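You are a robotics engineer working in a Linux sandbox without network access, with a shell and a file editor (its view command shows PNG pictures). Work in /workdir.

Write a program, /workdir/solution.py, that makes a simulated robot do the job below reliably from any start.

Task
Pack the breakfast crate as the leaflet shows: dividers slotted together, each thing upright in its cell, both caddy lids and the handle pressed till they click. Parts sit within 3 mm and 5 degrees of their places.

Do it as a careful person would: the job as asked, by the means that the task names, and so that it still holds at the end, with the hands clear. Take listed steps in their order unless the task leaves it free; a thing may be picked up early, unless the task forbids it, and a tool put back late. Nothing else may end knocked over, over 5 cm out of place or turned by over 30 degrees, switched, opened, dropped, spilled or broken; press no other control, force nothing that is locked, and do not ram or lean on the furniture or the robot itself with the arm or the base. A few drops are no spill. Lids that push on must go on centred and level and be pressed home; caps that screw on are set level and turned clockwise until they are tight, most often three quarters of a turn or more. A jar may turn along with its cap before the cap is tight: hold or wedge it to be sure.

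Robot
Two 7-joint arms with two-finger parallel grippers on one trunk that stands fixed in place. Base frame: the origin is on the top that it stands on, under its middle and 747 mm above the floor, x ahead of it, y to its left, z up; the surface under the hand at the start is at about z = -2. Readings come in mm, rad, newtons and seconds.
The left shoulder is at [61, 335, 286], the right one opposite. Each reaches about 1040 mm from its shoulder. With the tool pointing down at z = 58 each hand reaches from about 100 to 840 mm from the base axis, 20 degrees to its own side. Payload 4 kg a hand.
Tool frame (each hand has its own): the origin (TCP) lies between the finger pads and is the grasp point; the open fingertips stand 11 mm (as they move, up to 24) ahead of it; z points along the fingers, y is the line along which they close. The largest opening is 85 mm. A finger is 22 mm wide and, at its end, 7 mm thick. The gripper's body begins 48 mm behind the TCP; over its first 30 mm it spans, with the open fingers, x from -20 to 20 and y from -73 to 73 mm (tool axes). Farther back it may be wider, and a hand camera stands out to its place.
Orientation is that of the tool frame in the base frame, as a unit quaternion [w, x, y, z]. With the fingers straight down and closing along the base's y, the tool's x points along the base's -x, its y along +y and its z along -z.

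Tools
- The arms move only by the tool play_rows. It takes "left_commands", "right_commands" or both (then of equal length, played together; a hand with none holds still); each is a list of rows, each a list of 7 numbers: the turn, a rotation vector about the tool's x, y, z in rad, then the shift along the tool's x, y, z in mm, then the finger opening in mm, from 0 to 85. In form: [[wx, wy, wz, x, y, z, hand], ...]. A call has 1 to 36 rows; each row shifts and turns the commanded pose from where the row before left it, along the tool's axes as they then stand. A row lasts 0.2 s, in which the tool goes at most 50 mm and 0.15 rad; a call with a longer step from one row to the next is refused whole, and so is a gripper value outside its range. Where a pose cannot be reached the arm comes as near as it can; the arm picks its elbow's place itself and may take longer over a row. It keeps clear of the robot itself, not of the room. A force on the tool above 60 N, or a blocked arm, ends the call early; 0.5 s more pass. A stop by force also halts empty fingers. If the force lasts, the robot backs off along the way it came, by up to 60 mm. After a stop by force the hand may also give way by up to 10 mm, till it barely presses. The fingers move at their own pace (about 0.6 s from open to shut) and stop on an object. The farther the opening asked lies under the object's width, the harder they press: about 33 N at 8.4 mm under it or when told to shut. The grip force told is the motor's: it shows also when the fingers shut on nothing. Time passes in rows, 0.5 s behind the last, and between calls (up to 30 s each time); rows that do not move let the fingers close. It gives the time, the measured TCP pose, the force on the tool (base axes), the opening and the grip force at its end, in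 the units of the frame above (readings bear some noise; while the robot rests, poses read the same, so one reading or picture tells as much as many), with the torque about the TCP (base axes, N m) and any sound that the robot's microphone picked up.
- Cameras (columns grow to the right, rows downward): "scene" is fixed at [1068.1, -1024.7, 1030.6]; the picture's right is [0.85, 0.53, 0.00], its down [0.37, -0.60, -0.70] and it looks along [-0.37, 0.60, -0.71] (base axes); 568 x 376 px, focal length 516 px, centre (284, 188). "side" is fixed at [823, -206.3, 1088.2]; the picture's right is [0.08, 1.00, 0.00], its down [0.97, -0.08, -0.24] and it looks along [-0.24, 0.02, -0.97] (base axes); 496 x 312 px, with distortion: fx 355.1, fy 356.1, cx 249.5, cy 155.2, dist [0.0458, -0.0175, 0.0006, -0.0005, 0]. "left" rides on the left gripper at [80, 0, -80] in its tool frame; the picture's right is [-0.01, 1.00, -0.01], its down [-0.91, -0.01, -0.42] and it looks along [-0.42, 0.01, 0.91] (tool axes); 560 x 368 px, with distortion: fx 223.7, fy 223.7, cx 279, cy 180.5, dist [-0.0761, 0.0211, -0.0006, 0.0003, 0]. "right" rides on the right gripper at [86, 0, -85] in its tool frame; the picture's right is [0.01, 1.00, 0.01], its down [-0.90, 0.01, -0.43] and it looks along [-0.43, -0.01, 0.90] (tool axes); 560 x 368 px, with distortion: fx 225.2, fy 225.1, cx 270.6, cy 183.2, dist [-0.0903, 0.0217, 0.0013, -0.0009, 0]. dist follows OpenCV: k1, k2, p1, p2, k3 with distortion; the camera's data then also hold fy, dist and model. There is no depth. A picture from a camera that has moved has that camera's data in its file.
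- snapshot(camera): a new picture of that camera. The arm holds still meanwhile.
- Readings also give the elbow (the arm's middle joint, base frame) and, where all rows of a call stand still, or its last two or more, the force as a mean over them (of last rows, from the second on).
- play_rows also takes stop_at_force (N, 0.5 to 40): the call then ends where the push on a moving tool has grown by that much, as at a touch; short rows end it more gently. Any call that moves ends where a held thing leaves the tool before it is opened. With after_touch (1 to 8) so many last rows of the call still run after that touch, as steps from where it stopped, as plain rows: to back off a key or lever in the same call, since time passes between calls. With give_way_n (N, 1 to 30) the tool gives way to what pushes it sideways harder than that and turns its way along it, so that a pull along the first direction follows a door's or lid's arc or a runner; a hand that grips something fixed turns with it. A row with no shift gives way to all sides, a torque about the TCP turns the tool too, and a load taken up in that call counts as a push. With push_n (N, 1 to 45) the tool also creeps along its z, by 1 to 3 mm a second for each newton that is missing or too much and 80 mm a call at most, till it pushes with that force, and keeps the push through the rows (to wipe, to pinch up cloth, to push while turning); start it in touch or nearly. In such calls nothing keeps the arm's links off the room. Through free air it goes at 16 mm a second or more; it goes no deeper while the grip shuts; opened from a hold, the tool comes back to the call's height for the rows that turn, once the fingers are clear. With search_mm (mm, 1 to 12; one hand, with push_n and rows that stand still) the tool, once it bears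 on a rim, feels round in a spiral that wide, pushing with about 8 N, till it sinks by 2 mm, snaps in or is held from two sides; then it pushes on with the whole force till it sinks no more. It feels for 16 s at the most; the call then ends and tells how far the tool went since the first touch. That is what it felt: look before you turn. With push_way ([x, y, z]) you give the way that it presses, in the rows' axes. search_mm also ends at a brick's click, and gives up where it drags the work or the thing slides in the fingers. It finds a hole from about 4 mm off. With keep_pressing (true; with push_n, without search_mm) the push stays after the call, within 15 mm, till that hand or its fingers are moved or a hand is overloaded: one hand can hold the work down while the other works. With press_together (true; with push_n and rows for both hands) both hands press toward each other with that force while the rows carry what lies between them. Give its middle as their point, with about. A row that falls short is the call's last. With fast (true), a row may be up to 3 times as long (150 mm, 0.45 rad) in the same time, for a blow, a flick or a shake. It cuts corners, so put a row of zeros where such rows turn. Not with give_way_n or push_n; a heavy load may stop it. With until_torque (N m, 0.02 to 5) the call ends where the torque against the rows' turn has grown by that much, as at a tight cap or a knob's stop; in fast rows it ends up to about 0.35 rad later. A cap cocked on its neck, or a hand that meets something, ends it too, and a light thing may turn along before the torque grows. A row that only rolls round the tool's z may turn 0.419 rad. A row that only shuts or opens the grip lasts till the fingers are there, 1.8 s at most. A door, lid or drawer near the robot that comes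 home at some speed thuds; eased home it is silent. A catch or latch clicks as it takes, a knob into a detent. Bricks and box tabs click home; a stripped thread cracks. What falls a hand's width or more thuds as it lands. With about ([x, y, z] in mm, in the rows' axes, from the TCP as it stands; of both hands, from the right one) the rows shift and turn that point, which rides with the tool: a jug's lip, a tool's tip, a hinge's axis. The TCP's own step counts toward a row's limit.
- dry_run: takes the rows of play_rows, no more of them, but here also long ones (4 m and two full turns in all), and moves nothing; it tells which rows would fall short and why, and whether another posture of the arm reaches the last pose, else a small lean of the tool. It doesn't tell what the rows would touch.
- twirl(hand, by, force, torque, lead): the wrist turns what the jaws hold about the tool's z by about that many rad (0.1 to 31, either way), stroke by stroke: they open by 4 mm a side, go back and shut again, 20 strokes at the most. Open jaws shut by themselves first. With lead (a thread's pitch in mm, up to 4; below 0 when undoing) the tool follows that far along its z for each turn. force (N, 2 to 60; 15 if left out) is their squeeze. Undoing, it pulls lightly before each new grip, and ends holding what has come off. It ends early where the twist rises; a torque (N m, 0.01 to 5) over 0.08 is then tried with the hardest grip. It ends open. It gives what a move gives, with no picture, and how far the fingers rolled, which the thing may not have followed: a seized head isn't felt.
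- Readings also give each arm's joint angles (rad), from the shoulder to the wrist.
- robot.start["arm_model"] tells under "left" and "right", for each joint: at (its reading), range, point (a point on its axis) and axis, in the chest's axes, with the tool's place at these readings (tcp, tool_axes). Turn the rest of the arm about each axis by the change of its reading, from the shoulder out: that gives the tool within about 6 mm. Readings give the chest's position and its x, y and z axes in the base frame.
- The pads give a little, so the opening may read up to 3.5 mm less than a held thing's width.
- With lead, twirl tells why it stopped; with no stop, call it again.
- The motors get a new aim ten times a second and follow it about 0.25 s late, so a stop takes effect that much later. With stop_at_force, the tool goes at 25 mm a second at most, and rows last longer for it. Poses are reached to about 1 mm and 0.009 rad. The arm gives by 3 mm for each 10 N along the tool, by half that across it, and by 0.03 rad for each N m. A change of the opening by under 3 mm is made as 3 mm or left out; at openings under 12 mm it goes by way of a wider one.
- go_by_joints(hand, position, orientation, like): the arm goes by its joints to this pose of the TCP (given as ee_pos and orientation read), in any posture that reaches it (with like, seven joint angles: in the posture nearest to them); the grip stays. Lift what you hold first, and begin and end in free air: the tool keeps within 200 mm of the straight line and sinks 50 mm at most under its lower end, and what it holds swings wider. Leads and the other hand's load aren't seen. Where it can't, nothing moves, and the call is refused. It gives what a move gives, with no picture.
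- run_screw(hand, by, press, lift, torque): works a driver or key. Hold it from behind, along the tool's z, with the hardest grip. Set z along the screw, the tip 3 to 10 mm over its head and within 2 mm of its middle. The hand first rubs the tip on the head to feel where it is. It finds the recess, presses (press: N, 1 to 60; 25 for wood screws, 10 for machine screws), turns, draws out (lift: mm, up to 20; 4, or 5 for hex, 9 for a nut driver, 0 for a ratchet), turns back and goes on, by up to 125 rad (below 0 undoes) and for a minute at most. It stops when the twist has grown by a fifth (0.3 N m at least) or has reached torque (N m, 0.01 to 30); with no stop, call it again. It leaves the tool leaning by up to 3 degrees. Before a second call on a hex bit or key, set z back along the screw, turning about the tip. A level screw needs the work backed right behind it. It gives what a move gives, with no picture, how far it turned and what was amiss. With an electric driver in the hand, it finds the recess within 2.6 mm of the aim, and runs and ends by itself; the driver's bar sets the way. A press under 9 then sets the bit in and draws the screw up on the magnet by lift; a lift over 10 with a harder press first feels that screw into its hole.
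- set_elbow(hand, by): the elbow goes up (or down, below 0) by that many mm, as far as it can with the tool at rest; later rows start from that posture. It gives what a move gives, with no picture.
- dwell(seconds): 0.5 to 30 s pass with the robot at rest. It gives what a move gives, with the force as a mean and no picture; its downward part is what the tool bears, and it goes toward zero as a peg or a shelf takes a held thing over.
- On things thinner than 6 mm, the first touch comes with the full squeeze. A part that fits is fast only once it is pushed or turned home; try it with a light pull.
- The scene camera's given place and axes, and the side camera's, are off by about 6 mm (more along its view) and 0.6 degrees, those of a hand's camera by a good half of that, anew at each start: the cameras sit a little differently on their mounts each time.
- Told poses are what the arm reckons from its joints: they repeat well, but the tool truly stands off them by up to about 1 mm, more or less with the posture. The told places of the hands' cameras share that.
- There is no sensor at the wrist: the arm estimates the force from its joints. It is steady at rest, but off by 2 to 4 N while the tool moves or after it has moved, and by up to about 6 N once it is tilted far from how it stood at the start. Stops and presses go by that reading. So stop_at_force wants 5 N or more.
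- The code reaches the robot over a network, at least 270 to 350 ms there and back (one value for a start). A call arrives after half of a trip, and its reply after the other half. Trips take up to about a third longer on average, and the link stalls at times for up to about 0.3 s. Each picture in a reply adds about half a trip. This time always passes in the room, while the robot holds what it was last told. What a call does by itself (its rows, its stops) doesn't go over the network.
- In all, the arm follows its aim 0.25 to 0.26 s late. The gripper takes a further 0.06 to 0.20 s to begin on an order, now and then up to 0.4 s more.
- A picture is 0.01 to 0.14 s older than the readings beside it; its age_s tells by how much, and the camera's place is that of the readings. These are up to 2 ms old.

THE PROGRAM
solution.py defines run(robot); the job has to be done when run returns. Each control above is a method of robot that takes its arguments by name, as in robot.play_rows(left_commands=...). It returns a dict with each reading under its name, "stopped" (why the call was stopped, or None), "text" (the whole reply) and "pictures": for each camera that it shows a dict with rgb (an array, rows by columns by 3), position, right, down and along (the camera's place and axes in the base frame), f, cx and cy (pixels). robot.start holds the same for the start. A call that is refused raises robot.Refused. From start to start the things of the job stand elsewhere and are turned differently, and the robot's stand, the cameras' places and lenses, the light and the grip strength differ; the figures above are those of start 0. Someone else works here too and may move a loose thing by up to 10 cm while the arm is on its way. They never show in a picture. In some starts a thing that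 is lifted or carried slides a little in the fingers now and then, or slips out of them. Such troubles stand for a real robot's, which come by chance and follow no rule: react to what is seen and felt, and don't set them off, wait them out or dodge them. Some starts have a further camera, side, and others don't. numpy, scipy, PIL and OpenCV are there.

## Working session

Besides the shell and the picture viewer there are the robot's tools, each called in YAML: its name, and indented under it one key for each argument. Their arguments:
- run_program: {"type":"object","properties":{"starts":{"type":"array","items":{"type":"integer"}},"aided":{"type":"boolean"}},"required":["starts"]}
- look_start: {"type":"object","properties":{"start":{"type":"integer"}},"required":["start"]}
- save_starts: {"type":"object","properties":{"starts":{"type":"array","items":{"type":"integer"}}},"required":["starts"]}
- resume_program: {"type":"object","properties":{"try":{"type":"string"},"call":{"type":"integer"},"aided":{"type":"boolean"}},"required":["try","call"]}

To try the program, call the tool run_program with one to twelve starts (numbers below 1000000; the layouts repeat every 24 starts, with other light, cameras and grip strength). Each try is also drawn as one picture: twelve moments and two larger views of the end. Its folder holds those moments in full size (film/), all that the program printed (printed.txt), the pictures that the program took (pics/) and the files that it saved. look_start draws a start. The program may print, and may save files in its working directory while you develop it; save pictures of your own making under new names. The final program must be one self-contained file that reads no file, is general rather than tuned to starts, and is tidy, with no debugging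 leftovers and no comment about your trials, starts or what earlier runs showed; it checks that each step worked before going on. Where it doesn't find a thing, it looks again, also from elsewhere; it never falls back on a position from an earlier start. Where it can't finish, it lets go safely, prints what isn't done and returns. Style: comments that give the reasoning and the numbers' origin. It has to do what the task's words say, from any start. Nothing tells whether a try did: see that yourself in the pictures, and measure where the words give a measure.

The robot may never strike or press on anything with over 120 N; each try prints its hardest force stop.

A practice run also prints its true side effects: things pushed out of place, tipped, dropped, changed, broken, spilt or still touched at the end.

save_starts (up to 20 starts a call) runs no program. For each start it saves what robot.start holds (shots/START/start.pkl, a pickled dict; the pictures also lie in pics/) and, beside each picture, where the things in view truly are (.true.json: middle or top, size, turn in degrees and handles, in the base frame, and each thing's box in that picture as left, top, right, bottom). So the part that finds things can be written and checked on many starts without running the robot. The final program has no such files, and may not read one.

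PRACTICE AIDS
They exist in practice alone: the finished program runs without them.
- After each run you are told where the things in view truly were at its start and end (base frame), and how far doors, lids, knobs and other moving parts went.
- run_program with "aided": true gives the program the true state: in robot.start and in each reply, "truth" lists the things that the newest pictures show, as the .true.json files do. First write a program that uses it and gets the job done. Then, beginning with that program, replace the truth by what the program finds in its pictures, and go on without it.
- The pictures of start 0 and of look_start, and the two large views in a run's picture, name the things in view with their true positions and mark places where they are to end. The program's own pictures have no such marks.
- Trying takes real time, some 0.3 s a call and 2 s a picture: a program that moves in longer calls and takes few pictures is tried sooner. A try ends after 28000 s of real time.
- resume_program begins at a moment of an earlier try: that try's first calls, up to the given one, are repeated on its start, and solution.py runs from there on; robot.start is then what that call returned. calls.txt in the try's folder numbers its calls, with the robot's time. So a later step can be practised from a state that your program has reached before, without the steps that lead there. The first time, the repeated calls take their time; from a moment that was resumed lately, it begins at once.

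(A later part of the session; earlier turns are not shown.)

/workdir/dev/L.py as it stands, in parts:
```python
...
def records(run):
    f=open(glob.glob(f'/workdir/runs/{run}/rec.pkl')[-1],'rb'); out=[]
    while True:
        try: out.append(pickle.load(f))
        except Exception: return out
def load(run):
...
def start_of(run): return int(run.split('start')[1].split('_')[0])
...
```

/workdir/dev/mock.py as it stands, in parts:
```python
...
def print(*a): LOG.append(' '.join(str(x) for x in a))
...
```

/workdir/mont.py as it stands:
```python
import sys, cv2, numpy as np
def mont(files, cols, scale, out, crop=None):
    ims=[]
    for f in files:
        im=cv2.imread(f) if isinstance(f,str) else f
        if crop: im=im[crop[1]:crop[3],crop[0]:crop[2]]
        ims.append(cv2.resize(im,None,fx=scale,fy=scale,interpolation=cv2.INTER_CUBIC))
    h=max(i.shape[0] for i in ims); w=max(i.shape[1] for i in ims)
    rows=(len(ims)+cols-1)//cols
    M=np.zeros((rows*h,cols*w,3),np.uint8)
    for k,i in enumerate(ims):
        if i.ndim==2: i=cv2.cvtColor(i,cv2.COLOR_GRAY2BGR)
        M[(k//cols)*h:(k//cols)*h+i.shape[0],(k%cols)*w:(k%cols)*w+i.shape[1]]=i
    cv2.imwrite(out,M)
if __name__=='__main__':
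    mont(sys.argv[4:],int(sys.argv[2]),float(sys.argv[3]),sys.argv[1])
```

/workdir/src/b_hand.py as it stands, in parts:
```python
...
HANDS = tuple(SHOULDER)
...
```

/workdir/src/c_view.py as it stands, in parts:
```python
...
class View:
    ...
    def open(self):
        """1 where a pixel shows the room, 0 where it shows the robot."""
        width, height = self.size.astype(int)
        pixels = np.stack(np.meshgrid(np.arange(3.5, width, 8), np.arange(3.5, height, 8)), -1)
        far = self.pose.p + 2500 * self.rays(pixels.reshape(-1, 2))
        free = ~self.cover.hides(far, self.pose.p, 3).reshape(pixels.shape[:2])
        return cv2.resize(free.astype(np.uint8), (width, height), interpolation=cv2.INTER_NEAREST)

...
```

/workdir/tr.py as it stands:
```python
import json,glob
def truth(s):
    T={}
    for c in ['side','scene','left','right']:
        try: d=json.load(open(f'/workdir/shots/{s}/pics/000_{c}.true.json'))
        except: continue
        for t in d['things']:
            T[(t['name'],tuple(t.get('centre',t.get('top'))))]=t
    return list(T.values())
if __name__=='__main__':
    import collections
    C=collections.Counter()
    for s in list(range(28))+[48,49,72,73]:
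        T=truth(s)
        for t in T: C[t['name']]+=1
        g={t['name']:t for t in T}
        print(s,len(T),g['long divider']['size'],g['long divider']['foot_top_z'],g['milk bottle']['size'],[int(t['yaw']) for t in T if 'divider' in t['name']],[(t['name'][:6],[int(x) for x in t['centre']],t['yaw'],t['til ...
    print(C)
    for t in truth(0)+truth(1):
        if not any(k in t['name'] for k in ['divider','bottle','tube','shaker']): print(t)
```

```bash
cd /workdir; cat src/j_job.py
```

```text
class Job(Lookout):
    """Handles the parts."""

    def __init__(self, robot):
        super().__init__(robot)
        self.done = set()
        self.failed = []        # tool poses of grasps that didn't work

    # Picking up

    def seats(self, name, step):
        """A part's place, in the turns that it may have there."""
        return [self.place_of(name) * Pose(rot(a * DEG * UP)) for a in range(0, 360, step if name in ROUND else 180)]

    def rated(self, arm, body, grasps):
        """(merit, grasp), counting in how awkward it will be to put the part in its place when it is held so."""
        costs, seats = {}, self.seats(body.name, 30)
        for grasp in grasps:
            hold = grasp.pose.inverse()
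            key = (*hold.p.round(), *hold.z.round(2))
            if key not in costs:
                costs[key] = min(effort(arm.hand, seat * grasp.pose) for seat in seats) if by_top(hold) else 0
            yield grasp.merit - min(costs[key], 12), grasp

    def grasp_choices(self, bodies, *without):
        """(merit, (arm, body, grasp)) for any of the bodies, the best first."""
        obstacles = {body: self.obstacles(body, *without).near(body.middle, 450) for body in bodies}
        options = []
        for body, arm in itertools.product(bodies, self.arms.values()):
            for merit, grasp in self.rated(arm, body, grasps_of(body)):
                pose = body.pose * grasp.pose
                crossing = max(0, -arm.side * self.board.pose.local(pose.p)[1]) / 150       # each arm has its own side
                cost = effort(arm.hand, pose) + crossing + 2 * sum(alike(pose, other) for other in self.failed)
                if cost < np.inf:
                    options.append((merit - cost, (arm, body, grasp)))

        def deduction(option):
            _, body, grasp = option
            return cramp(room_for(body.pose * grasp.pose, grasp.opening, grasp.width, obstacles[body]))

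        return best_first(options, deduction)

    def best_merit(self, bodies, *without):
        return next(self.grasp_choices(bodies, *without), [-99])[0]

    def blockers(self, bodies, merit):
        """One or two loose parts that are worth moving aside for a better grasp; each move counts as 4 in merit."""
        near = [b for b in self.loose() if b not in bodies and min(norm(b.middle - a.middle) for a in bodies) < 160]
        for count in range(1, min(int(-merit / 5), len(near), 2) + 1):
            merits = {some: min(self.best_merit(bodies, *some), self.best_merit(some))
                      for some in itertools.combinations(near, count)}
            print("  merit", round(merit, 1), {"+".join(b.name for b in some): round(g, 1) for some, g in merits.items() if g > merit})  #DBG
            if max(merits.values()) > merit + 4 * count:
                return list(max(merits, key=merits.get))
        return []

    def fetch(self, name, insist):
        """Picks a part up; of dividers, the one that is easiest to get at. Returns the arm that has it."""
        bodies = [self.bodies[name]] if name in ROUND else [b for b in self.loose() if b.shape is SHAPES[name]]
        merit = self.best_merit(bodies)
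        if merit < -5 and not insist and name in ROUND:
            raise Trouble("it is hard to get at, and waits")
        in_the_way = self.blockers(bodies, merit)
        while in_the_way:
            arm = self.pick(in_the_way)
            in_the_way.remove(arm.load)
            self.set_down(arm)
        arm = self.pick(bodies)
        twin = self.bodies[name]
        twin.name, arm.load.name = arm.load.name, name
        self.bodies.update({twin.name: twin, name: arm.load})
        return arm

    def pick(self, bodies):
        tried = {arm: [] for arm in self.arms.values()}
        for merit, (arm, body, grasp) in self.grasp_choices(bodies):
            pose = body.pose * grasp.pose
            if len(tried[arm]) == 4 or any(alike(pose, other) for other in tried[arm]):
                continue
            # It looks from above the tallest part if it can, in case one has been put here meanwhile.
            hovers = [backed(pose, back) for back in (np.clip(self.board.pose.p[2] + 142 - pose.p[2], 60, 120), 60)]
            hovers = [hover for hover in hovers if clearance([hover], 85, self.obstacles(body)) > 2]
            if not hovers:
                continue
            hover = min(hovers, key=lambda hover: max(strain(arm.hand, hover), 0.8))
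            print("  pick", body.name, arm.hand, round(merit, 1), "room", round(room_for(pose, grasp.opening, grasp.width, self.obstacles(body)), 1), round(grasp.opening), grasp.pose.p.round(), pose.p.round(), pose.z.round(2))  #DBG
            arm.grip(85)
            if arm.reach(hover, [pose, pose.shifted(50 * UP)]):
                self.confirm(body, arm.look())
                self.close_on(arm, body, grasp)
                arm.take_up(body)
                arm.rise(50, 12)
                return arm
            tried[arm].append(pose)
        raise Trouble("no hand gets at it")

    def confirm(self, body, view):
        """Makes sure that a part and its neighbours are still there, and takes its place as this arm sees it."""
        seen = fit(body.at(body.pose), [view], self.around(body), (4, 2, 1), "xy" if body.name in ROUND else "xyY")
        print("    look", (seen.pose.p - body.pose.p).round(1), np.round(support(seen, [view], self.around(body)), 2), round(rating(seen, [view], self.around(body)), 2))  #DBG
        moved = {*self.doubted([view], body.middle, 180), *[body] * int(norm(seen.middle - body.middle) > 4)}
        if moved := [other for other in moved if other.name not in self.vouched]:
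            for other in moved:
                self.lose(other)
            raise Trouble(f"the {moved[0].name} isn't where it was")
        if norm(seen.middle - body.middle) <= 4:
            body.pose = seen.pose

    def close_on(self, arm, body, grasp):
        pose = backed(body.pose * grasp.pose, -grasp.rub)
        arm.grip(grasp.opening)
        arm.settle(backed(pose, 36))
        if arm.feel_to(pose) and pose.gap(arm.pose)[0] > 2:
            trouble = "the fingers met something on their way in"
        else:
            arm.settle(pose)
            arm.grip(0)
            print("    grip", arm.width, round(grasp.width, 1), pose.local(arm.pose.p).round(1), arm.force)  #DBG
            if max(grasp.width - 4, 2) < arm.width < grasp.width + 3:
                return
            trouble = f"the fingers closed to {arm.width:.0f} mm instead of {grasp.width:.0f}"
        self.failed.append(pose)
        arm.let_go(grasp.opening)
        if body in self.loose():
            self.lose(body)
        raise Trouble(trouble)

    def hand_over(self, giver):
        """A part that was picked up by its side goes to the other hand, which takes it by its top."""
        taker, body, give = giver.other, giver.load, giver.hold.inverse()
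        opening = giver.width + 16
        fingers = hand_solids(opening).placed(give)
        ranked = best_first(((merit + abs(g.pose.y @ give.y), g) for merit, g in self.rated(taker, body, top_grasps(body))),
                            lambda g: cramp(room_for(g.pose, g.opening, g.width, fingers) - 4))
        grasps = [grasp for _, grasp in itertools.islice(ranked, 2)]
        options = []
        for x, y, z in itertools.product((-40, 50), (-270, -135, 0, 135, 270), (200, 270)):
            spot = self.board.point(x, y, z)
            # Beside the crate if it can be, so that what slips doesn't fall into it.
            cost = 2 * (abs(y) < 200) + z / 50 + norm(spot - giver.pose.p) / 300
            for R in meeting_axes(give, grasps[0].pose):
                held = Pose(R, spot - R @ give.p)
                if (R @ (give.z - grasps[0].pose.z))[1] * giver.side < -0.5:
                    leans = sum(angle_between(R @ tool.z, -UP) ** 2 for tool in (give, grasps[0].pose))
                    options += [(-cost - 2 * leans, (held * give, held * grasp.pose, grasp)) for grasp in grasps]
        obstacles = self.obstacles(body)

        def deduction(option):
            total = effort(giver.hand, option[0]) + effort(taker.hand, option[1])
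            rooms = (clearance([pose, backed(pose, 70)], 85, obstacles, arm.cargo) for pose, arm in zip(option, (giver, taker)))
            return total if total < np.inf and min(rooms) > 25 else np.inf

        tried = []
        for merit, (offer, take, grasp) in best_first(options, deduction):
            if any(alike(offer, a) and alike(take, b) for a, b in tried):
                continue
            print("  meet", round(merit, 1), self.board.pose.local(offer.p).round(), offer.z.round(2), take.z.round(2), "room", round(room_for(grasp.pose, grasp.opening, grasp.width, fingers), 1))  #DBG
            taker.grip(85)
            if giver.reach(offer, [backed(offer, 70)]) and taker.travel(backed(take, 70), [take]):
                break
            tried.append((offer, take))
            if len(tried) == 5:
                raise Trouble("the hands can't meet")
        else:
            raise Trouble("the hands can't meet")
        views = [giver.look(), taker.look()]
        self.measure_load(giver, views)
        self.close_on(taker, body, grasp)
        giver.load = None
        body.pose = taker.pose * grasp.pose.inverse()
        taker.take_up(body)
        giver.let_go(opening, 70)
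        return taker

    def set_down(self, arm):
        """Puts what an arm holds on a free spot: upright if it is held by its top, else lying."""
        body, board = arm.load, self.board
        things, obstacles = self.around(body), self.obstacles(body)
        lean = turn_onto(body.pose.z, UP) if by_top(arm.hold) else turn_onto(arm.pose.z, -UP)
        level_body = rot((heading(board.pose.x) - heading(lean @ arm.pose.x)) * UP) @ lean @ body.pose.R
        options = []
        for x, y, turn in itertools.product((-60, 30, 120), (*range(-360, 361, 40), -432, 432), (0, 90, 180, 270)):
            laid = Pose(rot(turn * DEG * UP) @ level_body)
            points = laid(body.shape.cloud * body.scale)
            laid = laid.shifted(board.point(x, y, 0) - (*points.mean(0)[:2], points[:, 2].min()))
            below, on_board = ground(board, points + laid.p), board.pose.local(points + laid.p) / board.scale
            # Wholly on the board or wholly beside it, and not in front of it, where the table may end.
            if np.ptp(below) == 0 and on_board[:, 0].max() < BOARD_X[1] and RACK.distance(on_board).min() > 8:
                pose = laid.shifted((below[0] - board.pose.p[2]) * UP) * arm.hold.inverse()
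                room = things.distance(points + laid.p).min()
                if room > 12:
                    options.append((min(room, 80) / 10 - norm(pose.p - arm.pose.p) / 150 - effort(arm.hand, pose), pose))
        opening = max(arm.width + 14, 16)
        for _, pose in itertools.islice(best_first(options, lambda p: cramp(clearance([p], opening, obstacles))), 6):
            print("  set down", body.name, board.pose.local(pose.p).round())  #DBG
            if arm.reach(pose.shifted(40 * UP), [pose]):
                arm.touch_down(pose)
                print("    down", (arm.pose.p - pose.p).round(1), arm.force)  #DBG
                if body.shape is HANDLE and by_top(arm.hold):
                    self.steady(arm)
                arm.let_go(max(opening, arm.opening))
                return
        raise Trouble("there is no free spot for it")

    def steady(self, arm):
        """The handle topples at a lean of 4 degrees, so the fingers stay round its bar till it is seen to stand free.

        In righting itself the bar moves by 10 mm at the most. If it has gone on to a finger, that pushes it back.
        """
        handle, others, arm.load = arm.load, self.around(arm.load), None
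        for opening in (arm.width + 6, 45):
            arm.grip(opening)
        for _ in range(3):
            handle.pose = arm.pose * arm.hold
            aside = arm.pose.local(shift_search(handle, [arm.look()], (0, 16, 0), 0.5, others, arm.pose.R).top)[1]
            print("    aside", round(aside, 1))  #DBG
            if abs(aside) < 12:
                return
            arm.go([arm.pose.shifted(-np.sign(aside) * way * arm.pose.y) for way in (abs(aside) + 11, 11)], 2)

    # Putting in

    def attend(self, name, choices, opening, height):
        """Brings an arm over a part's place, at the best of some (arm, pose), and the other to watch from aside."""
        obstacles = self.obstacles(*self.group(name))

        def deduction(choice):
            arm, pose = choice
            # The other hand watches from the front corner on its side, and sees most along the pads' normal.
            corner = self.crate.pose.R @ level(-arm.side * 50 * DEG)
            return (effort(arm.hand, pose) + cramp(room_for(pose, opening, opening, obstacles))
                    + 2 * abs(pose.x @ corner) + 0.3 * pose.gap(arm.pose)[1] + pose.gap(arm.pose)[0] / 30)

        tried = []
        for _, (arm, pose) in best_first(((0, choice) for choice in choices), deduction):
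            if not any(alike(pose, other) for other in tried) and len(tried) < 4:
                hover = pose.shifted(height * UP)
                if arm.crowded([hover, pose]):
                    self.watch(arm.other, name, pose)
                if arm.reach(hover, [pose]):
                    self.watch(arm.other, name, pose)
                    return arm, pose
                tried.append(pose)
        raise Trouble("its place is out of reach")

    def watch(self, arm, name, worker):
        """Takes an arm's camera to where it sees a place in the crate, past the other hand that will work there."""
        target = self.crate.point(*PLACES[name][:2], 75)
        path = [planned_solids(arm.other.hand, worker.shifted(rise * UP)) for rise in (60, 0, 120)]
        screens = Solids.join([self.around(*self.group(name)), path[0]])
        points = target + np.array([22 * level(a) + z * UP for a in range(6) for z in (-5, 15)])
        options = []
        for bearing, rise, distance in itertools.product(np.arange(0, 360, 15) * DEG, (33, 45), (270, 340)):
            eye = target + distance * (np.cos(rise * DEG) * level(bearing) + np.sin(rise * DEG) * UP)
            if level(bearing) @ self.crate.pose.y * arm.side > 0.3:
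                merit = (3 * abs(level(bearing) @ worker.y) - 10 * screens.hides(points, eye).mean() - distance / 70
                         - rise / 15)
                for turn in range(-90, 91, 30):
                    pose = arm.viewpoint(eye, target, bearing + turn * DEG)
                    options.append((merit - abs(turn) / 90 - 0.5 * pose.gap(arm.pose)[1], pose))
        arm.take_post(options, Solids.join(path))

    def aim(self, arm):
        """Measures the crate and the part in the fingers. Returns the pose at which the part is to end."""
        body, views = arm.load, self.look_at_crate(arm)
        self.measure_load(arm, views)
        seat = self.place_of(body.name)
        if body.shape is LID and self.measure_packed(body.name.removesuffix(" lid"), views) is not None:
            seat.p[:2] = self.bodies[body.name.removesuffix(" lid")].pose.p[:2]
        if body.name in ROUND:
            seat.R = turn_onto(body.pose.z, UP) @ body.pose.R
        elif seat.x @ body.pose.x < 0:
            seat.R = seat.R @ rot(np.pi * UP)
        return seat

    def put(self, arm):
        body, name = arm.load, arm.load.name
        opening = max(arm.width + 10, 16)
        entry = {LID: 12, HANDLE: 28, LONG: 33}.get(body.shape, 45)     # over its seat, where it begins to go in
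        _, pose = self.attend(name, [(arm, seat * arm.hold.inverse()) for seat in self.seats(name, 10)], opening, entry + 20)
        for _ in range(3):
            seat, planned = self.aim(arm), pose
            pose = seat * arm.hold.inverse()
            if planned.gap(pose)[1] > 4 * DEG and clearance([pose], opening, self.obstacles(body)) < 0:
                raise Trouble("it has turned in the fingers")
            arm.settle(pose.shifted((entry + 7) * UP))
            if body.shape in (LONG, SHORT):
                pose = arm.thread(seat) * arm.hold.inverse()
                print("    threaded", seat.local(body.pose.p).round(1), arm.force)  #DBG
            arm.touch_down(pose)
            print("    down", seat.local(body.pose.p).round(1), arm.force)  #DBG
            for radius in (1.2, 1.2):
                if arm.pose.p[2] - pose.p[2] > 3.5 and name not in self.clicked:
                    arm.stir(pose, radius)
                    arm.touch_down(pose)
                    print("    down", seat.local(body.pose.p).round(1), arm.force)  #DBG
            if -5 < arm.pose.p[2] - pose.p[2] < 4.5 or name in self.clicked:
                self.packed.add(name)
                arm.let_go(opening)
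                return
            arm.go([pose.shifted((entry + 20) * UP)], 10)
        raise Trouble("it doesn't go in")

    def stand_over(self, name):
        """Brings the better placed arm, open, over a part in the crate. Returns it, and its grasp of the part."""
        body = self.bodies[name]
        grasps = top_grasps(body, [0])
        grasps = [grasp for grasp in grasps if grasp.merit == grasps[0].merit]
        choices = {(arm, self.place_of(name) * grasp.pose): grasp for arm in self.arms.values() for grasp in grasps}
        arm, pose = self.attend(name, choices, grasps[0].opening, 65)
        arm.grip(85)
        return arm, choices[arm, pose]

    def press(self, name):
        """Presses a lid or the handle with the shut fingertips, harder each time, until it clicks."""
        arm, grasp = self.stand_over(name)
        body = self.bodies[name]
        arm.grip(0)
        pose = Pose((self.place_of(name) * grasp.pose).R, body.top + tip_reach(0) * UP)
        arm.settle(pose.shifted(10 * UP))
        arm.touch_down(pose)
        print("    on top", round(arm.pose.p[2] - tip_reach(0) - body.height - self.place_of(name).p[2], 1), arm.force)  #DBG
        for force in (15, 28, 40):
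            top = arm.pose
            arm.play([top.shifted(-depth * UP) for depth in (*range(4, 37, 4), 28, 20)], stop_at_force=force, after_touch=2)
            print("    press", force, (arm.pose.p - top.p).round(1), arm.force)  #DBG
            arm.go([top.shifted(3 * UP)], 10)
            arm.touch_down(top)
            print("    on top", round(arm.pose.p[2] - tip_reach(0) - body.height - self.place_of(name).p[2], 1), arm.force)  #DBG
            if name in self.clicked:
                break
        arm.rise(50)
        if name not in self.clicked:
            raise Trouble("it didn't click")

    def check(self, name):
        """Measures where a part sits. One that is more than 1.8 mm off is moved, so as to stay well within 3 mm."""
        for _ in range(3):
            arm, grasp = self.stand_over(name)
            body, off = self.bodies[name], self.measure_packed(name, self.look_at_crate(arm))
            if off is None:
                if (off := self.measure_packed(name, self.look_round_crate())) is None:
                    self.lose(body)
                    raise Trouble("it isn't seen in its place")
                arm, grasp = self.stand_over(name)
            if off < (1.8 if name in ROUND else 3):
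                return
            self.close_on(arm, body, grasp)
            pose = self.place_of(name) * grasp.pose
            arm.settle(pose.shifted(1.2 * UP))
            arm.touch_down(pose)
            body.pose = arm.pose * grasp.pose.inverse()
            arm.let_go(grasp.opening)
        raise Trouble("it doesn't stay in the middle of its place")

    # The order of work

    def holder(self):
        return next((arm for arm in self.arms.values() if arm.load), None)

    def advance(self, name, insist):
        """Takes a part from where it is now to its place."""
        self.task, arm = name, self.holder()
        if arm and arm.load.name != name:
            self.set_down(arm)
        if not self.holder():
            self.search(name)
        if name not in self.packed:
            self.clicked.discard(name)
            arm = self.holder() or self.fetch(name, insist)
            self.put(arm if by_top(arm.hold) else self.hand_over(arm))
        if SHAPES[name] in (HANDLE, LID) and name not in self.clicked:
            self.press(name)
        self.check(name)

    def work(self, names):
        """Does the parts of one step, each in up to six tries."""
        waiting, tries = [name for name in names if needed_for(name) <= self.done], dict.fromkeys(names, 0)
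        waiting = [name for name in waiting if name not in self.done]  #DBG
        while waiting:
            name = waiting.pop(0)
            print(name, self.readings["clock"])  #DBG
            try:
                self.advance(name, insist=tries[name] > 0 or not waiting)
                self.done.add(name)
            except (Trouble, self.robot.Refused) as trouble:
                print(f"{name}: {trouble}")
                tries[name] += 1
                tries[name] += 2 * ("in sight" in str(trouble))  #DBG
                if tries[name] < 6:     # what is in the hand goes on, but for one fresh start; else the others come first
                    waiting.insert(0 if self.holder() and tries[name] != 3 else len(waiting), name)

    def review(self):
        """Measures again all that stands loose in its cell. Returns the names of what is no longer in place."""
        views = self.look_round_crate()
        names = [name for name in ROUND if name in self.done and name + " lid" not in self.packed]
        names = [name for name in names if (off := self.measure_packed(name, views)) is None or off > 2.4]
        self.done -= set(names)
        return names

    def pack(self):
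        for step in STEPS[:-1]:
            self.work(step)
        self.work(self.review())
        self.work(STEPS[-1])
        self.work(self.review())

    def clear_hands(self):
        if arm := self.holder():
            try:
                self.set_down(arm)
            except Trouble:     # then it is lowered on the spot till it rests on something
                arm.feel_to(arm.pose.shifted(-arm.pose.p[2] * UP))
                arm.let_go(arm.width + 14)
        for arm in self.arms.values():
            arm.park()


def run(robot):
    job = Job(robot)
    for stage in (job.survey, job.pack, job.clear_hands):
        try:
            stage()
        except (Trouble, robot.Refused) as trouble:
            print(f"Stopped: {trouble}")
        if not job.leaflet:     # the table wasn't made out, so nothing was touched
            break
    undone = [name for name in PLACES if name not in job.done]
    print("Not done: " + ", ".join(undone) if undone else "The crate is packed.")
```

```bash
cd /workdir; cat dev/rec.py dev/run1.py dev/restore.py dev/L.py; ls runs/017_start115
```

```text
import pickle as _pk, time as _tm, traceback as _tb, re as _re
np.set_printoptions(suppress=True, linewidth=170, legacy='1.25')
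class Rec:
    """dev wrapper: records every call"""
    def __init__(s,r):
        s.old=[]
        if RESUME:
            f=open(f'/workdir/runs/{RESUME[0]}/rec.pkl','rb'); s.old=[_pk.load(f) for _ in range(RESUME[1]+1)]
        s._r=r; s.start=s.old[0][2] if RESUME else r.start; s.Refused=r.Refused; s._f=open('rec.pkl','wb'); s.n=0; s.t0=_tm.time(); s.inside=0
        _pk.dump(('start',{},s.start),s._f); Rec.last=s
    def __getattr__(s,name):
        def f(**kw):
            t=_tm.time()
            try:
                if s.n+1<len(s.old): assert s.old[s.n+1][0]==name; out=s.old[s.n+1][2]
                else: out=getattr(s._r,name)(**kw)
            except s.Refused as e:
                s.n+=1; _pk.dump((name,kw,{'text':str(e)}),s._f); print('      # REFUSED',name,str(e)[:200]); raise
            finally: s.inside+=_tm.time()-t
            s.n+=1
            _pk.dump((name,kw,out),s._f); s._f.flush()
            if name not in ('snapshot','dry_run'):
                odd=[l for l in out['text'].split('\n') if l.strip() and not _re.match(r'(clock|left_|right_|chest|left joints|right joints)',l)]
                t=' / '.join(odd).replace('the force on the tool changed by as much as was asked','touch').replace("; the commanded pose now lies on the row's line, as far along as the tool got",'')
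                if t: print('      #',t[:300])
            return out
        return f
_log=open('log.txt','w'); _print=print
def print(*a,**k): _print(getattr(getattr(Rec,'last',None),'n',''),*a,**k,file=_log,flush=True)
def _state(job):
    SHN={id(globals()[k]):k for k in 'BOTTLE TUBE CADDY JAR SHAKER LID CRATE HANDLE LEAFLET LONG SHORT'.split()}
    B=lambda b: b and (b.name,SHN[id(b.shape)],b.pose.R,b.pose.p,b.scale)
    return dict(board=B(job.board),lost={n:B(b) for n,b in job.lost.items()},sets={k:set(getattr(job,k,())) for k in ('packed','clicked','vouched')},crate=B(job.crate),leaflet=B(job.leaflet),bodies={n:B(b) for n,b in job.bodies.items()},done=set(getattr(job,'done',())),
        mounts={h:(m.error.R,m.error.p,m.white) for h,m in job.mounts.items()},arms={h:(a.opening,a.load and a.load.name) for h,a in job.arms.items()})
_sf=open('state.pkl','wb')
def _wrap(name):
    old=getattr(Cell,name)
    def new(self,*a,**k):
        _pk.dump((Rec.last.n,_state(self)),_sf); _sf.flush()
        return old(self,*a,**k)
    setattr(Cell,name,new)
_wrap('call'); _wrap('snapshot')

def _begin(robot):
    job=Job(robot)
    if RESUME and RESUME[2]=='state':
        for r in robot.old[1:]:
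            _pk.dump(r,robot._f); robot.n+=1
            if 'left_ee_pos' in r[2]: job.readings=r[2]
        S=states(RESUME[0]); restore(job,S[min([k for k in S if k>=RESUME[1]] or [max(S)])])
    else: job.survey()
    return job
def run(robot):
    robot=Rec(robot)
    try:
        job=_begin(robot)
        print({n:(job.crate.pose.local(b.pose.p)[:2].round().tolist(),round(b.tilt/DEG)) for n,b in job.bodies.items() if b.tilt>.2})
        job.pack()
        job.clear_hands()
        _print('undone',[n for n in PLACES if n not in job.done][:4])
        print('CRATE',job.crate.pose.p,heading(job.crate.pose.x)/DEG,job.crate.scale)
    except Exception: print(_tb.format_exc()); _print('error')
    print('real',_tm.time()-robot.t0,robot.inside)
def states(run):
    import pickle,glob
    f=open(glob.glob(f'/workdir/runs/{run}/state.pkl')[-1],'rb'); out={}
    while True:
        try: n,s=pickle.load(f); out[n]=s
        except Exception: return out
def restore(job,s):
    B=lambda t: t and Body(t[0],globals()[t[1]],Pose(t[2],t[3]),t[4])
    job.crate,job.leaflet=B(s['crate']),B(s['leaflet']); job.bodies={n:B(t) for n,t in s['bodies'].items()}; job.done=set(s['done'])
    job.board=B(s.get('board') or s['crate']); job.lost={n:B(t) for n,t in s.get('lost',{}).items()}; job.tours=1
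    for k,v in s.get('sets',{}).items(): setattr(job,k,set(v))
    for h,(R,p,w) in s['mounts'].items():
        if h in job.mounts: job.mounts[h].error=Pose(R,p); job.mounts[h].white=w
    for h,(o,l) in s['arms'].items():
        job.arms[h].opening=o; job.arms[h].load=None
        if l: job.arms[h].take_up(job.bodies[l])
import glob,sys,pickle,json,time,os
sys.path[:0]=['/workdir','/workdir/dev']
for f in sorted(glob.glob('/workdir/src/*.py')): exec(compile(open(f).read(),f,'exec'))
from mont import mont
from tr import truth
np.set_printoptions(precision=2,suppress=True,linewidth=170)
def rectv(v,o,ex,ey,xr,yr,sc,grid=10,gain=1):
    xs=np.arange(xr[0],xr[1],1/sc); ys=np.arange(yr[0],yr[1],1/sc)
    P=np.array(o)+xs[None,:,None]*np.array(ex)+ys[:,None,None]*np.array(ey)
    uv=v.project(P)[0].astype('f')
    im=cv2.remap(v.rgb[...,::-1].copy(),uv[...,0],uv[...,1],cv2.INTER_CUBIC)
    im=(255*(im/255.)**(1/gain)).astype(np.uint8)
    if grid:
        for x in range(int(np.ceil(xr[0]/grid))*grid,xr[1],grid):
            for y in range(int(np.ceil(yr[0]/grid))*grid,yr[1],grid):
                cv2.circle(im,(int((x-xr[0])*sc),int((y-yr[0])*sc)),2 if x%(5*grid)==0 and y%(5*grid)==0 else 1,(0,0,255) if x==0 or y==0 else (0,255,0),-1)
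    return im
def overlay(v,bodies,sc=2,gain=1.3,others=None,names=False):
    im=cv2.resize((255*(v.rgb[...,::-1]/255.)**(1/gain)).astype(np.uint8),None,fx=sc,fy=sc,interpolation=cv2.INTER_CUBIC)
    for b in bodies:
        e=Edges(b,v,others(b) if others else None,1.5)
        if not e.count: continue
        for p,o,s in zip(e.pixels,e.offset,e.strength):
            cv2.circle(im,tuple((((p+.5)*sc-.5)*8).astype(int)),7,(0,255,0) if s>.5 and abs(o)<1.2 else (0,0,255),-1,cv2.LINE_AA,3)
        if names: cv2.putText(im,b.name,tuple((e.pixels.mean(0)*sc).astype(int)),0,.45,(0,255,255),1,cv2.LINE_AA)
    return im
def records(run):
    f=open(glob.glob(f'/workdir/runs/{run}/rec.pkl')[-1],'rb'); out=[]
    while True:
        try: out.append(pickle.load(f))
        except Exception: return out
def load(run):
    R=records(run); rd=R[0][2]; M={c:Mount() for c in rd['pictures']}
    first=[View(p,M[c],robot_solids(rd)) for c,p in rd['pictures'].items()]
    for v,c in zip(first,rd['pictures']): v.name=c
    V=[]
    for i,(n,kw,o) in enumerate(R[1:]):
        if n=='snapshot':
            c=kw['camera']; V.append(View(o['pictures'][c],M[c],robot_solids(rd))); V[-1].name=c; V[-1].rd=rd; V[-1].call=i+1
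        elif 'clock' in o: rd=o
    return first,V,M
def prep(run,cache=True):
    first,V,M=load(run); cf=f'/workdir/runs/{run}/cal.pkl'
    if cache and os.path.exists(cf):
        c,E=pickle.load(open(cf,'rb'))
        for h in E: M[h].error=Pose(*E[h])
        return Body('crate',CRATE,Pose(c[0],c[1]),c[2]),[v for v in V if v.name in HANDS][:18],V,M
    crate=find_crate(first); H=[v for v in V if v.name in HANDS][:18]
    FV=[finger_view([v for v in H if v.name==h],tool_pose(u.rd,h).inverse()*u.told) for h in HANDS for u in [[v for v in H if v.name==h][0]]]
    crate=sharpen_crate(crate,H)
    calibrate(crate,H,FV)
    pickle.dump(((crate.pose.R,crate.pose.p,crate.scale),{h:(M[h].error.R,M[h].error.p) for h in M}),open(cf,'wb'))
    return crate,H,V,M
def surveys(): return sorted([os.path.basename(os.path.dirname(p)) for p in glob.glob('/workdir/runs/00[5-9]*/rec.pkl') if '005_start12' not in p],key=lambda r:int(r.split('start')[1])%24)
SH={'bottle':BOTTLE,'tube':TUBE,'caddy':CADDY,'jar':JAR,'shaker':SHAKER}
def true_bodies(T,crate):
    out=[]
    for t in T:
        c=vec(*t['centre']); k=t['name'].split()[-1]
        if k=='divider':
            sh=LONG if 'long' in t['name'] else SHORT; R=rot(t['yaw']*DEG*UP)
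        else:
            sh=SH[k]; a=level((t['yaw']+90)*DEG)
            if a@(c-crate.point(35,-250,0))<0: a=-a
            R=turn_onto(UP,a*np.sin(t['tilt']*DEG)+UP*np.cos(t['tilt']*DEG))
        out.append(Body(t['name'].split()[0],sh,Pose(R,c-R[:,2]*sh.height*crate.scale/2),crate.scale))
    return out
def start_of(run): return int(run.split('start')[1].split('_')[0])
exec(open('/workdir/dev/restore.py').read())
class Past:
    """offline access to a recorded run"""
    def __init__(s,run):
        s.R=records(run); s.S=states(run); s.start=s.R[0][2]; s.job=Job(s)
    def at(s,n):
        s.job.readings=[o for _,_,o in s.R[:n+1] if 'clock' in o and 'left_ee_pos' in o][-1]
        restore(s.job,s.S[min([k for k in s.S if k>=n] or [max(s.S)])]); return s.job
    def view(s,n):
        rd=[o for _,_,o in s.R[:n+1] if 'clock' in o and 'left_ee_pos' in o][-1]; c=s.R[n][1]['camera']
        v=View(s.R[n][2]['pictures'][c],s.job.mounts[c],robot_solids(rd)); v.name=c; v.call=n; return v
    def shots(s,a=0,b=10**6): return [i for i,r in enumerate(s.R) if r[0]=='snapshot' and a<=i<=b]
calls.txt
film
film.png
log.txt
pics
printed.txt
rec.pkl
solution.py
state.pkl
```

```bash
cd /workdir/dev; cat > t50.py <<'E'
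from L import *
R=records('017_start115')
s=R[0][2]
for h in HANDS:
    print(h,s[h+'_ee_pos'],s[h+'_orientation'],s[h+'_joint angles'],s[h+'_elbow'])
    m=s['arm_model'][h]
    print(m if h=='left' else '')
print(R[2][0],R[2][1].keys(),R[2][2]['left_joint angles'])
import glob
seen={}
for f in sorted(glob.glob('/workdir/shots/*/start.pkl')):
    s=pickle.load(open(f,'rb')); seen[int(f.split('/')[-2])]=s
for d in sorted(glob.glob('/workdir/runs/*/rec.pkl')):
    n=start_of(d.split('/')[-2])
    if n not in seen:
        try: seen[n]=pickle.load(open(d,'rb'))[2]
        except Exception as e: pass
for n in sorted(seen,key=lambda n:(n%24,n)):
    s=seen[n]; print(n%24,n,*[(np.round(s[h+'_ee_pos']),np.round(s[h+'_joint angles'],1)) for h in HANDS])
E
OMP_NUM_THREADS=1 python t50.py | sed 's/array//g; s/ \+/ /g' | cut -c1-1500
```

```text
left [448.8, 305.8, 349.6] [0.001, 0.0, 1.0, -0.001] [1.0, 0.351, 1.33, 1.543, -0.344, 1.515, -2.806] [150.0, 209.0, 679.0]
{'at': [0.99938, 0.35168, 1.33081, 1.5427, -0.34296, 1.5146, -2.80579], 'range': [[-3.05433, 3.05433], [-2.19911, 2.19911], [-3.05433, 3.05433], [0.03491, 2.53073], [-3.05433, 3.05433], [-2.04204, 2.04204], [-3.05433, 3.05433]], 'point': [[60.0, 330.0, -128.3], [64.5, 332.9, 0.0], [109.1, 275.4, 197.5], [150.1, 208.7, 392.9], [348.5, 271.7, 379.2], [448.4, 306.4, 373.3], [448.6, 306.0, 205.9]], 'axis': [[0.0, 0.0, -1.0], [0.8412, 0.5408, 0.0], [0.1863, -0.2898, 0.9388], [-0.2932, 0.8956, 0.3346], [0.9426, 0.3293, -0.0556], [-0.3299, 0.944, -0.0013], [0.001, -0.001, -1.0]], 'slides': [False, False, False, False, False, False, False], 'tcp': [448.8, 305.9, 63.8], 'tool_axes': [[-1.0, -0.0004, -0.001], [-0.0004, 1.0, -0.001], [0.001, -0.001, -1.0]]}
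right [438.6, -138.7, 321.6] [0.0, 0.001, 1.0, 0.001] [-0.014, 0.353, -0.684, 1.464, 0.22, 1.403, 2.463] [201.1, -339.0, 682.0]

play_rows dict_keys(['right_commands']) [1.0, 0.353, 1.33, 1.543, -0.344, 1.515, -2.806]
0 0 (([537., 89., 277.]), ([ 0.2, 0.6, -0.5, 1.2, 0.3, 1.4, 2.5])) (([ 472., -466., 285.]), ([ 0.3, 0.4, 0.9, 1.6, -0.3, 1.3, -2.5]))
0 24 (([460., 6., 360.]), ([ 0.6, 0.5, -0.2, 1. , 0.1, 1.6, 2.4])) (([ 476., -460., 331.]), ([ 0.4, 0.4, 1.1, 1.4, -0.4, 1.5, -2.5]))
0 48 (([451., 91., 314.]), ([ 0.3, 0.4, -0.4, 1.4, 0.1, 1.4, 2.5])) (([ 504., -510., 251.]), ([ 0. , 0.5, 0.7, 1.5, -0.3, 1.3, -2.5]))
0 72 (([451., 89., 300.]), ([ 0.2, 0.4, -0.5, 1.4, 0.2, 1.4, 2.4])) (([ 546., -391., 283.]), ([ 0.5, 0.6, 1.1, 1.4, -0.6, 1.5, -2.5]))
0 96 (([376., 20., 269.]), ([ 0.5, 0.4, -0.4, 1.5, 0.2, 1.3, 2.2])) (([ 300., -742., 268.]), ([-0.7, 0.4, 0.5, 1.5, -0.2, 1.3, -1.9]))
1 1 (([440., 135., 340.]), ([-0. , 0.4, -0.7, 1.4, 0.2, 1.5, 2.5])) (([ 446., -311., 274.]), ([-0.8, 0.7, -1.6, 1.7, 0.7, 1.5, 2.3]))
1 25 (([440., 134., 293.]), ([-0. , 0.4, -0.7, 1.5, 0.2, 1.3, 2.4])) (([ 412., -204., 338.]), ([-0.4, 0.3, -1. , 1.6, 0.2, 1.4, 2.5]))
1 49 (([452., 87., 330.]), ([ 0.3, 0.4, -0.4, 1.3, 0.2, 1.5, 2.5])) (([ 483., -248., 284.]), ([-0.4, 0.4, -0.8, 1.5, 0.3, 1.3, 2.6]))
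1 73 (([452., 83., 340.]), ([ 0.3, 0.4, -0.4, 1.3, 0.2, 1.5, 2.4])) (([ 481., -254., 270.]), ([-0.4, 0.4, -0.8, 1.6, 0.3, 1.3, 2.6]))
1 97 (([451., 90., 313.]), ([ 0.3, 0.4, -0.4, 1.4, 0.1, 1.4, 2.5])) (([ 474., -267., 328.]), ([-0.6, 0.6, -1.3, 1.5, 0.5, 1.5, 2.5]))
2 2 (([539., 72., 302.]), ([ 0.3, 0.6, -0.4, 1.1, 0.2, 1.5, 2.5])) (([ 425., -395., 276.]), ([ 0.8, 0.5, 1.5, 1.8, -0.5, 1.3, -2.4]))
2 26 (([543., 29., 309.]), ([ 0.4, 0.7, -0.4, 0.9, 0.2, 1.6, 2.5])) (([ 531., -389., 299.]), ([ 0.5, 0.6, 1.1, 1.4, -0.5, 1.5, -2.6]))
2 98 (([450., 90., 298.]), ([ 0.2, 0.4, -0.5, 1.4, 0.2, 1.4, 2.4])) (([ 459., -292., 253.]), ([-0.8, 0.7, -1.5, 1.7, 0.7, 1.4, 2.3]))
3 3 (([401., 224., 321.]), ([-0.3, 0.2, -0.7, 1.7, 0.1, 1.3, 2.7])) (([ 447., -106., 273.]), ([ 0.2, 0.4, -0.5, 1.5, 0.2, 1.3, 2.4]))
3 27 (([513., 361., 275.]), ([ 0.4, 0.4, 0.7, 1.5, -0.3, 1.3, -2.8])) (([368., -77., 354.]), ([ 0.4, 0.2, -0.3, 1.5, 0.1, 1.5, 2.4]))
3 99 (([432., 330., 299.]), ([ 2.1, -0.6, 1.5, 1.7, 0.6, 1.5, 2.5])) (([ 440., -134., 336.]), ([ 0. , 0.4, -0.7, 1.4, 0.2, 1.4, 2.5]))
4 4 (([409., 210., 340.]), ([-0.6, 0.5, -1.4, 1.6, 0.5, 1.5, 2.3])) (([ 447., -107., 295.]), ([ 0.1, 0.4, -0.6, 1.5, 0.2, 1.3, 2.4]))
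4 28 (([523., 335., 256.]), ([ 2.4, -0.8, 1.8, 1.5, 0.7, 1.5, 2.5])) (([ 448., -103., 291.]), ([ 0.2, 0.4, -0.5, 1.5, 0.2, 1.3, 2.5]))
4 100 (([399., 229., 334.]), ([-0.7, 0.3, -1.3, 1.6, 0.3, 1.4, 2.5])) (([ 439., -136., 286.]), ([-0. , 0.4, -0.7, 1.5, 0.2, 1.3, 2.4]))
5 5 (([425., 175., 341.]), ([-0.1, 0.3, -0.6, 1.5, 0.1, 1.4, 2.6])) (([ 436., -146., 266.]), ([ 0. , 0.4, -0.6, 1.6, 0.2, 1.2, 2.5]))
5 29 (([501., 209., 275.]), ([-0.2, 0.5, -0.8, 1.5, 0.4, 1.3, 2.6])) (([ 484., -247., 321.]), ([-0.5, 0.5, -1.2, 1.4, 0.5, 1.5, 2.5]))
5 101 (([405., 218., 348.]), ([-0.6, 0.3, -1.2, 1.6, 0.3, 1.5, 2.5])) (([ 430., -162., 316.]), ([-0.1, 0.3, -0.7, 1.5, 0.2, 1.4, 2.5]))
6 6 (([450., 361., 276.]), ([-1. , 0.7, -1.5, 1.7, 0.7, 1.4, 2.5])) (([458., -40., 266.]), ([ 0.5, 0.5, -0.2, 1.4, 0.1, 1.3, 2.4]))
6 30 (([506., 370., 276.]), ([ 0.5, 0.5, 1. , 1.5, -0.4, 1.3, -2.7])) (([451., -86., 304.]), ([ 0.3, 0.4, -0.4, 1.4, 0.2, 1.4, 2.4]))
6 102 (([453., 372., 318.]), ([ 0.7, 0.3, 1.2, 1.6, -0.3, 1.4, -2.7])) (([372., -57., 342.]), ([ 0.6, 0.3, -0.2, 1.5, 0. , 1.4, 2.4]))
7 7 (([434., 151., 290.]), ([-0. , 0.3, -0.7, 1.6, 0.2, 1.3, 2.5])) (([ 464., -283., 311.]), ([-0.7, 0.6, -1.4, 1.5, 0.6, 1.5, 2.4]))
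7 103 (([495., 224., 259.]), ([-0.4, 0.5, -0.9, 1.5, 0.4, 1.3, 2.5])) (([ 468., -277., 316.]), ([-0.7, 0.6, -1.4, 1.5, 0.6, 1.5, 2.4]))
8 8 (([495., 224., 257.]), ([-0.4, 0.6, -1. , 1.5, 0.5, 1.3, 2.5])) (([ 436., -147., 311.]), ([-0. , 0.3, -0.7, 1.5, 0.2, 1.4, 2.5]))
8 32 (([490., 237., 248.]), ([-0.4, 0.6, -1.1, 1.6, 0.5, 1.3, 2.4])) (([ 363., -100., 344.]), ([ 0.4, 0.2, -0.3, 1.5, 0.1, 1.4, 2.4]))
8 104 (([422., 183., 275.]), ([-0.3, 0.3, -0.9, 1.7, 0.3, 1.2, 2.5])) (([ 444., -118., 334.]), ([ 0.1, 0.4, -0.6, 1.4, 0.2, 1.4, 2.5]))
9 9 (([428., 167., 295.]), ([-0. , 0.3, -0.6, 1.6, 0.2, 1.3, 2.6])) (([ 425., -176., 328.]), ([-0.1, 0.3, -0.7, 1.5, 0.2, 1.4, 2.6]))
9 33 (([429., 167., 318.]), ([-0. , 0.3, -0.6, 1.5, 0.2, 1.4, 2.6])) (([ 493., -229., 256.]), ([-0.3, 0.5, -0.9, 1.6, 0.4, 1.3, 2.5]))
9 105 (([406., 214., 315.]), ([ 0.1, 0.2, -0.3, 1.7, 0. , 1.3, 2.8])) (([ 436., -146., 341.]), ([ 0. , 0.3, -0.6, 1.4, 0.2, 1.5, 2.5]))
10 10 (([451., 304., 329.]), ([-0.8, 0.4, -1.2, 1.5, 0.4, 1.5, 2.7])) (([536., -92., 271.]), ([ 0.2, 0.6, -0.5, 1.2, 0.3, 1.4, 2.5]))
10 106 (([398., 371., 355.]), ([ 1.9, -0.6, 1.3, 1.7, 0.6, 1.7, 2.5])) (([375., -32., 294.]), ([ 0.7, 0.3, -0.1, 1.5, 0. , 1.3, 2.4]))
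11 11 (([362., 104., 354.]), ([ 0.2, 0.2, -0.5, 1.5, 0.1, 1.5, 2.4])) (([ 413., -202., 340.]), ([-0.5, 0.3, -1.1, 1.6, 0.3, 1.4, 2.5]))
11 35 (([451., 91., 312.]), ([ 0.4, 0.4, -0.2, 1.4, 0.1, 1.4, 2.5])) (([ 485., -243., 316.]), ([-0.5, 0.5, -1.1, 1.4, 0.5, 1.5, 2.5]))
11 107 (([366., 88., 341.]), ([ 0.4, 0.2, -0.3, 1.5, 0.1, 1.4, 2.4])) (([ 412., -204., 340.]), ([-0.5, 0.3, -1.1, 1.6, 0.3, 1.4, 2.5]))
12 12 (([486., 244., 297.]), ([-0.4, 0.4, -0.9, 1.5, 0.3, 1.4, 2.6])) (([ 429., -165., 274.]), ([-0.2, 0.4, -0.8, 1.6, 0.3, 1.3, 2.4]))
12 108 (([412., 206., 342.]), ([-0.6, 0.4, -1.4, 1.6, 0.4, 1.5, 2.3])) (([ 419., -189., 347.]), ([-0.3, 0.3, -1. , 1.5, 0.2, 1.5, 2.5]))
13 13 (([462., 286., 294.]), ([-0.6, 0.4, -0.9, 1.6, 0.3, 1.3, 2.7])) (([364., -98., 341.]), ([ 0.4, 0.2, -0.3, 1.6, 0.1, 1.4, 2.4]))
13 109 (([482., 250., 334.]), ([-0.5, 0.5, -1.2, 1.4, 0.5, 1.5, 2.5])) (([ 444., -125., 248.]), ([ 0.1, 0.4, -0.6, 1.6, 0.3, 1.2, 2.4]))
14 14 (([484., 247., 292.]), ([-0.4, 0.4, -0.9, 1.5, 0.3, 1.3, 2.6])) (([ 423., -180., 337.]), ([-0.3, 0.3, -0.9, 1.5, 0.3, 1.4, 2.5]))
14 38 (([399., 229., 287.]), ([-0.7, 0.4, -1.3, 1.8, 0.4, 1.3, 2.4])) (([ 433., -156., 323.]), ([-0.1, 0.3, -0.7, 1.5, 0.2, 1.4, 2.5]))
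14 110 (([492., 230., 281.]), ([-0.3, 0.5, -0.8, 1.5, 0.3, 1.3, 2.6])) (([ 428., -169., 328.]), ([-0.2, 0.3, -0.9, 1.5, 0.3, 1.4, 2.5]))
15 15 (([500., 308., 347.]), ([-0.7, 0.6, -1.3, 1.3, 0.6, 1.6, 2.6])) (([ 432., -158., 346.]), ([-0.1, 0.3, -0.7, 1.4, 0.2, 1.5, 2.5]))
15 111 (([423., 180., 316.]), ([ 0. , 0.2, -0.5, 1.6, 0.1, 1.3, 2.6])) (([ 500., -214., 305.]), ([-0.4, 0.6, -1.1, 1.4, 0.5, 1.5, 2.5]))
16 16 (([434., 152., 256.]), ([-0. , 0.4, -0.6, 1.7, 0.2, 1.2, 2.5])) (([ 435., -149., 328.]), ([-0. , 0.3, -0.6, 1.5, 0.2, 1.4, 2.5]))
16 40 (([434., 152., 311.]), ([-0.1, 0.3, -0.7, 1.5, 0.2, 1.4, 2.5])) (([ 479., -258., 319.]), ([-0.6, 0.5, -1.2, 1.5, 0.5, 1.5, 2.5]))
16 112 (([413., 202., 351.]), ([-0.6, 0.4, -1.3, 1.5, 0.4, 1.5, 2.4])) (([ 503., -206., 251.]), ([-0.2, 0.5, -0.8, 1.5, 0.4, 1.3, 2.5]))
17 17 (([398., 228., 297.]), ([-0.7, 0.4, -1.3, 1.7, 0.4, 1.3, 2.4])) (([ 441., -131., 281.]), ([ 0. , 0.4, -0.7, 1.5, 0.3, 1.3, 2.4]))
17 41 (([484., 248., 253.]), ([-0.4, 0.5, -0.9, 1.6, 0.4, 1.3, 2.6])) (([449., -99., 288.]), ([ 0.2, 0.4, -0.5, 1.5, 0.2, 1.3, 2.4]))
17 113 (([389., 245., 352.]), ([-0.8, 0.6, -1.8, 1.6, 0.6, 1.7, 2.1])) (([366., -88., 344.]), ([ 0.5, 0.2, -0.3, 1.5, 0.1, 1.4, 2.4]))
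18 18 (([444., 120., 303.]), ([ 0.1, 0.4, -0.6, 1.5, 0.2, 1.4, 2.4])) (([ 475., -264., 258.]), ([-0.6, 0.7, -1.4, 1.6, 0.7, 1.4, 2.3]))
18 42 (([438., 140., 349.]), ([ 0.1, 0.3, -0.6, 1.4, 0.2, 1.5, 2.5])) (([ 457., -295., 326.]), ([-0.8, 0.6, -1.4, 1.5, 0.6, 1.5, 2.5]))
18 114 (([449., 100., 271.]), ([ 0.1, 0.4, -0.6, 1.5, 0.3, 1.3, 2.4])) (([ 480., -255., 340.]), ([-0.6, 0.5, -1.2, 1.4, 0.5, 1.6, 2.5]))
19 19 (([477., 261., 292.]), ([-0.6, 0.6, -1.3, 1.5, 0.6, 1.5, 2.4])) (([450., -98., 265.]), ([ 0.2, 0.4, -0.5, 1.5, 0.2, 1.3, 2.4]))
19 115 (([449., 306., 350.]), ([ 1. , 0.4, 1.3, 1.5, -0.3, 1.5, -2.8])) (([ 439., -139., 322.]), ([-0. , 0.4, -0.7, 1.5, 0.2, 1.4, 2.5]))
20 20 (([426., 175., 296.]), ([-0.3, 0.4, -1. , 1.6, 0.3, 1.3, 2.4])) (([ 488., -238., 262.]), ([-0.4, 0.5, -0.9, 1.6, 0.4, 1.3, 2.6]))
20 44 (([426., 174., 320.]), ([-0.1, 0.3, -0.7, 1.6, 0.2, 1.4, 2.6])) (([ 490., -236., 319.]), ([-0.4, 0.5, -1.1, 1.4, 0.5, 1.5, 2.5]))
20 116 (([434., 153., 313.]), ([ 0.1, 0.3, -0.5, 1.5, 0.2, 1.4, 2.6])) (([ 481., -253., 295.]), ([-0.4, 0.4, -0.9, 1.5, 0.3, 1.4, 2.6]))
21 21 (([430., 163., 263.]), ([-0.1, 0.4, -0.7, 1.7, 0.2, 1.2, 2.5])) (([ 484., -246., 296.]), ([-0.5, 0.5, -1.2, 1.5, 0.5, 1.4, 2.5]))
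21 45 (([434., 152., 311.]), ([-0. , 0.3, -0.6, 1.5, 0.2, 1.4, 2.5])) (([ 528., -283., 262.]), ([-0.5, 0.6, -1.1, 1.4, 0.6, 1.4, 2.6]))
21 117 (([501., 212., 295.]), ([-0.2, 0.5, -0.8, 1.4, 0.3, 1.4, 2.6])) (([ 488., -240., 294.]), ([-0.5, 0.6, -1.1, 1.5, 0.5, 1.4, 2.5]))
22 22 (([418., 193., 336.]), ([-0.1, 0.2, -0.6, 1.6, 0.1, 1.4, 2.7])) (([ 472., -271., 298.]), ([-0.7, 0.6, -1.4, 1.5, 0.6, 1.5, 2.4]))
22 46 (([443., 125., 267.]), ([ 0.1, 0.4, -0.6, 1.6, 0.2, 1.2, 2.4])) (([ 501., -210., 263.]), ([-0.3, 0.6, -0.9, 1.5, 0.4, 1.3, 2.5]))
22 118 (([430., 162., 292.]), ([-0.1, 0.3, -0.7, 1.6, 0.2, 1.3, 2.5])) (([ 483., -249., 282.]), ([-0.5, 0.6, -1.2, 1.5, 0.5, 1.4, 2.5]))
23 23 (([500., 214., 294.]), ([-0.2, 0.5, -0.8, 1.4, 0.3, 1.4, 2.6])) (([ 433., -155., 285.]), ([-0. , 0.3, -0.6, 1.6, 0.2, 1.3, 2.5]))
23 47 (([429., 164., 322.]), ([ 0. , 0.3, -0.5, 1.5, 0.1, 1.4, 2.6])) (([ 421., -184., 262.]), ([-0.2, 0.4, -0.8, 1.7, 0.3, 1.2, 2.5]))
23 119 (([438., 139., 347.]), ([ 0.1, 0.3, -0.6, 1.4, 0.2, 1.5, 2.5])) (([ 482., -252., 295.]), ([-0.5, 0.6, -1.2, 1.5, 0.5, 1.4, 2.5]))
```

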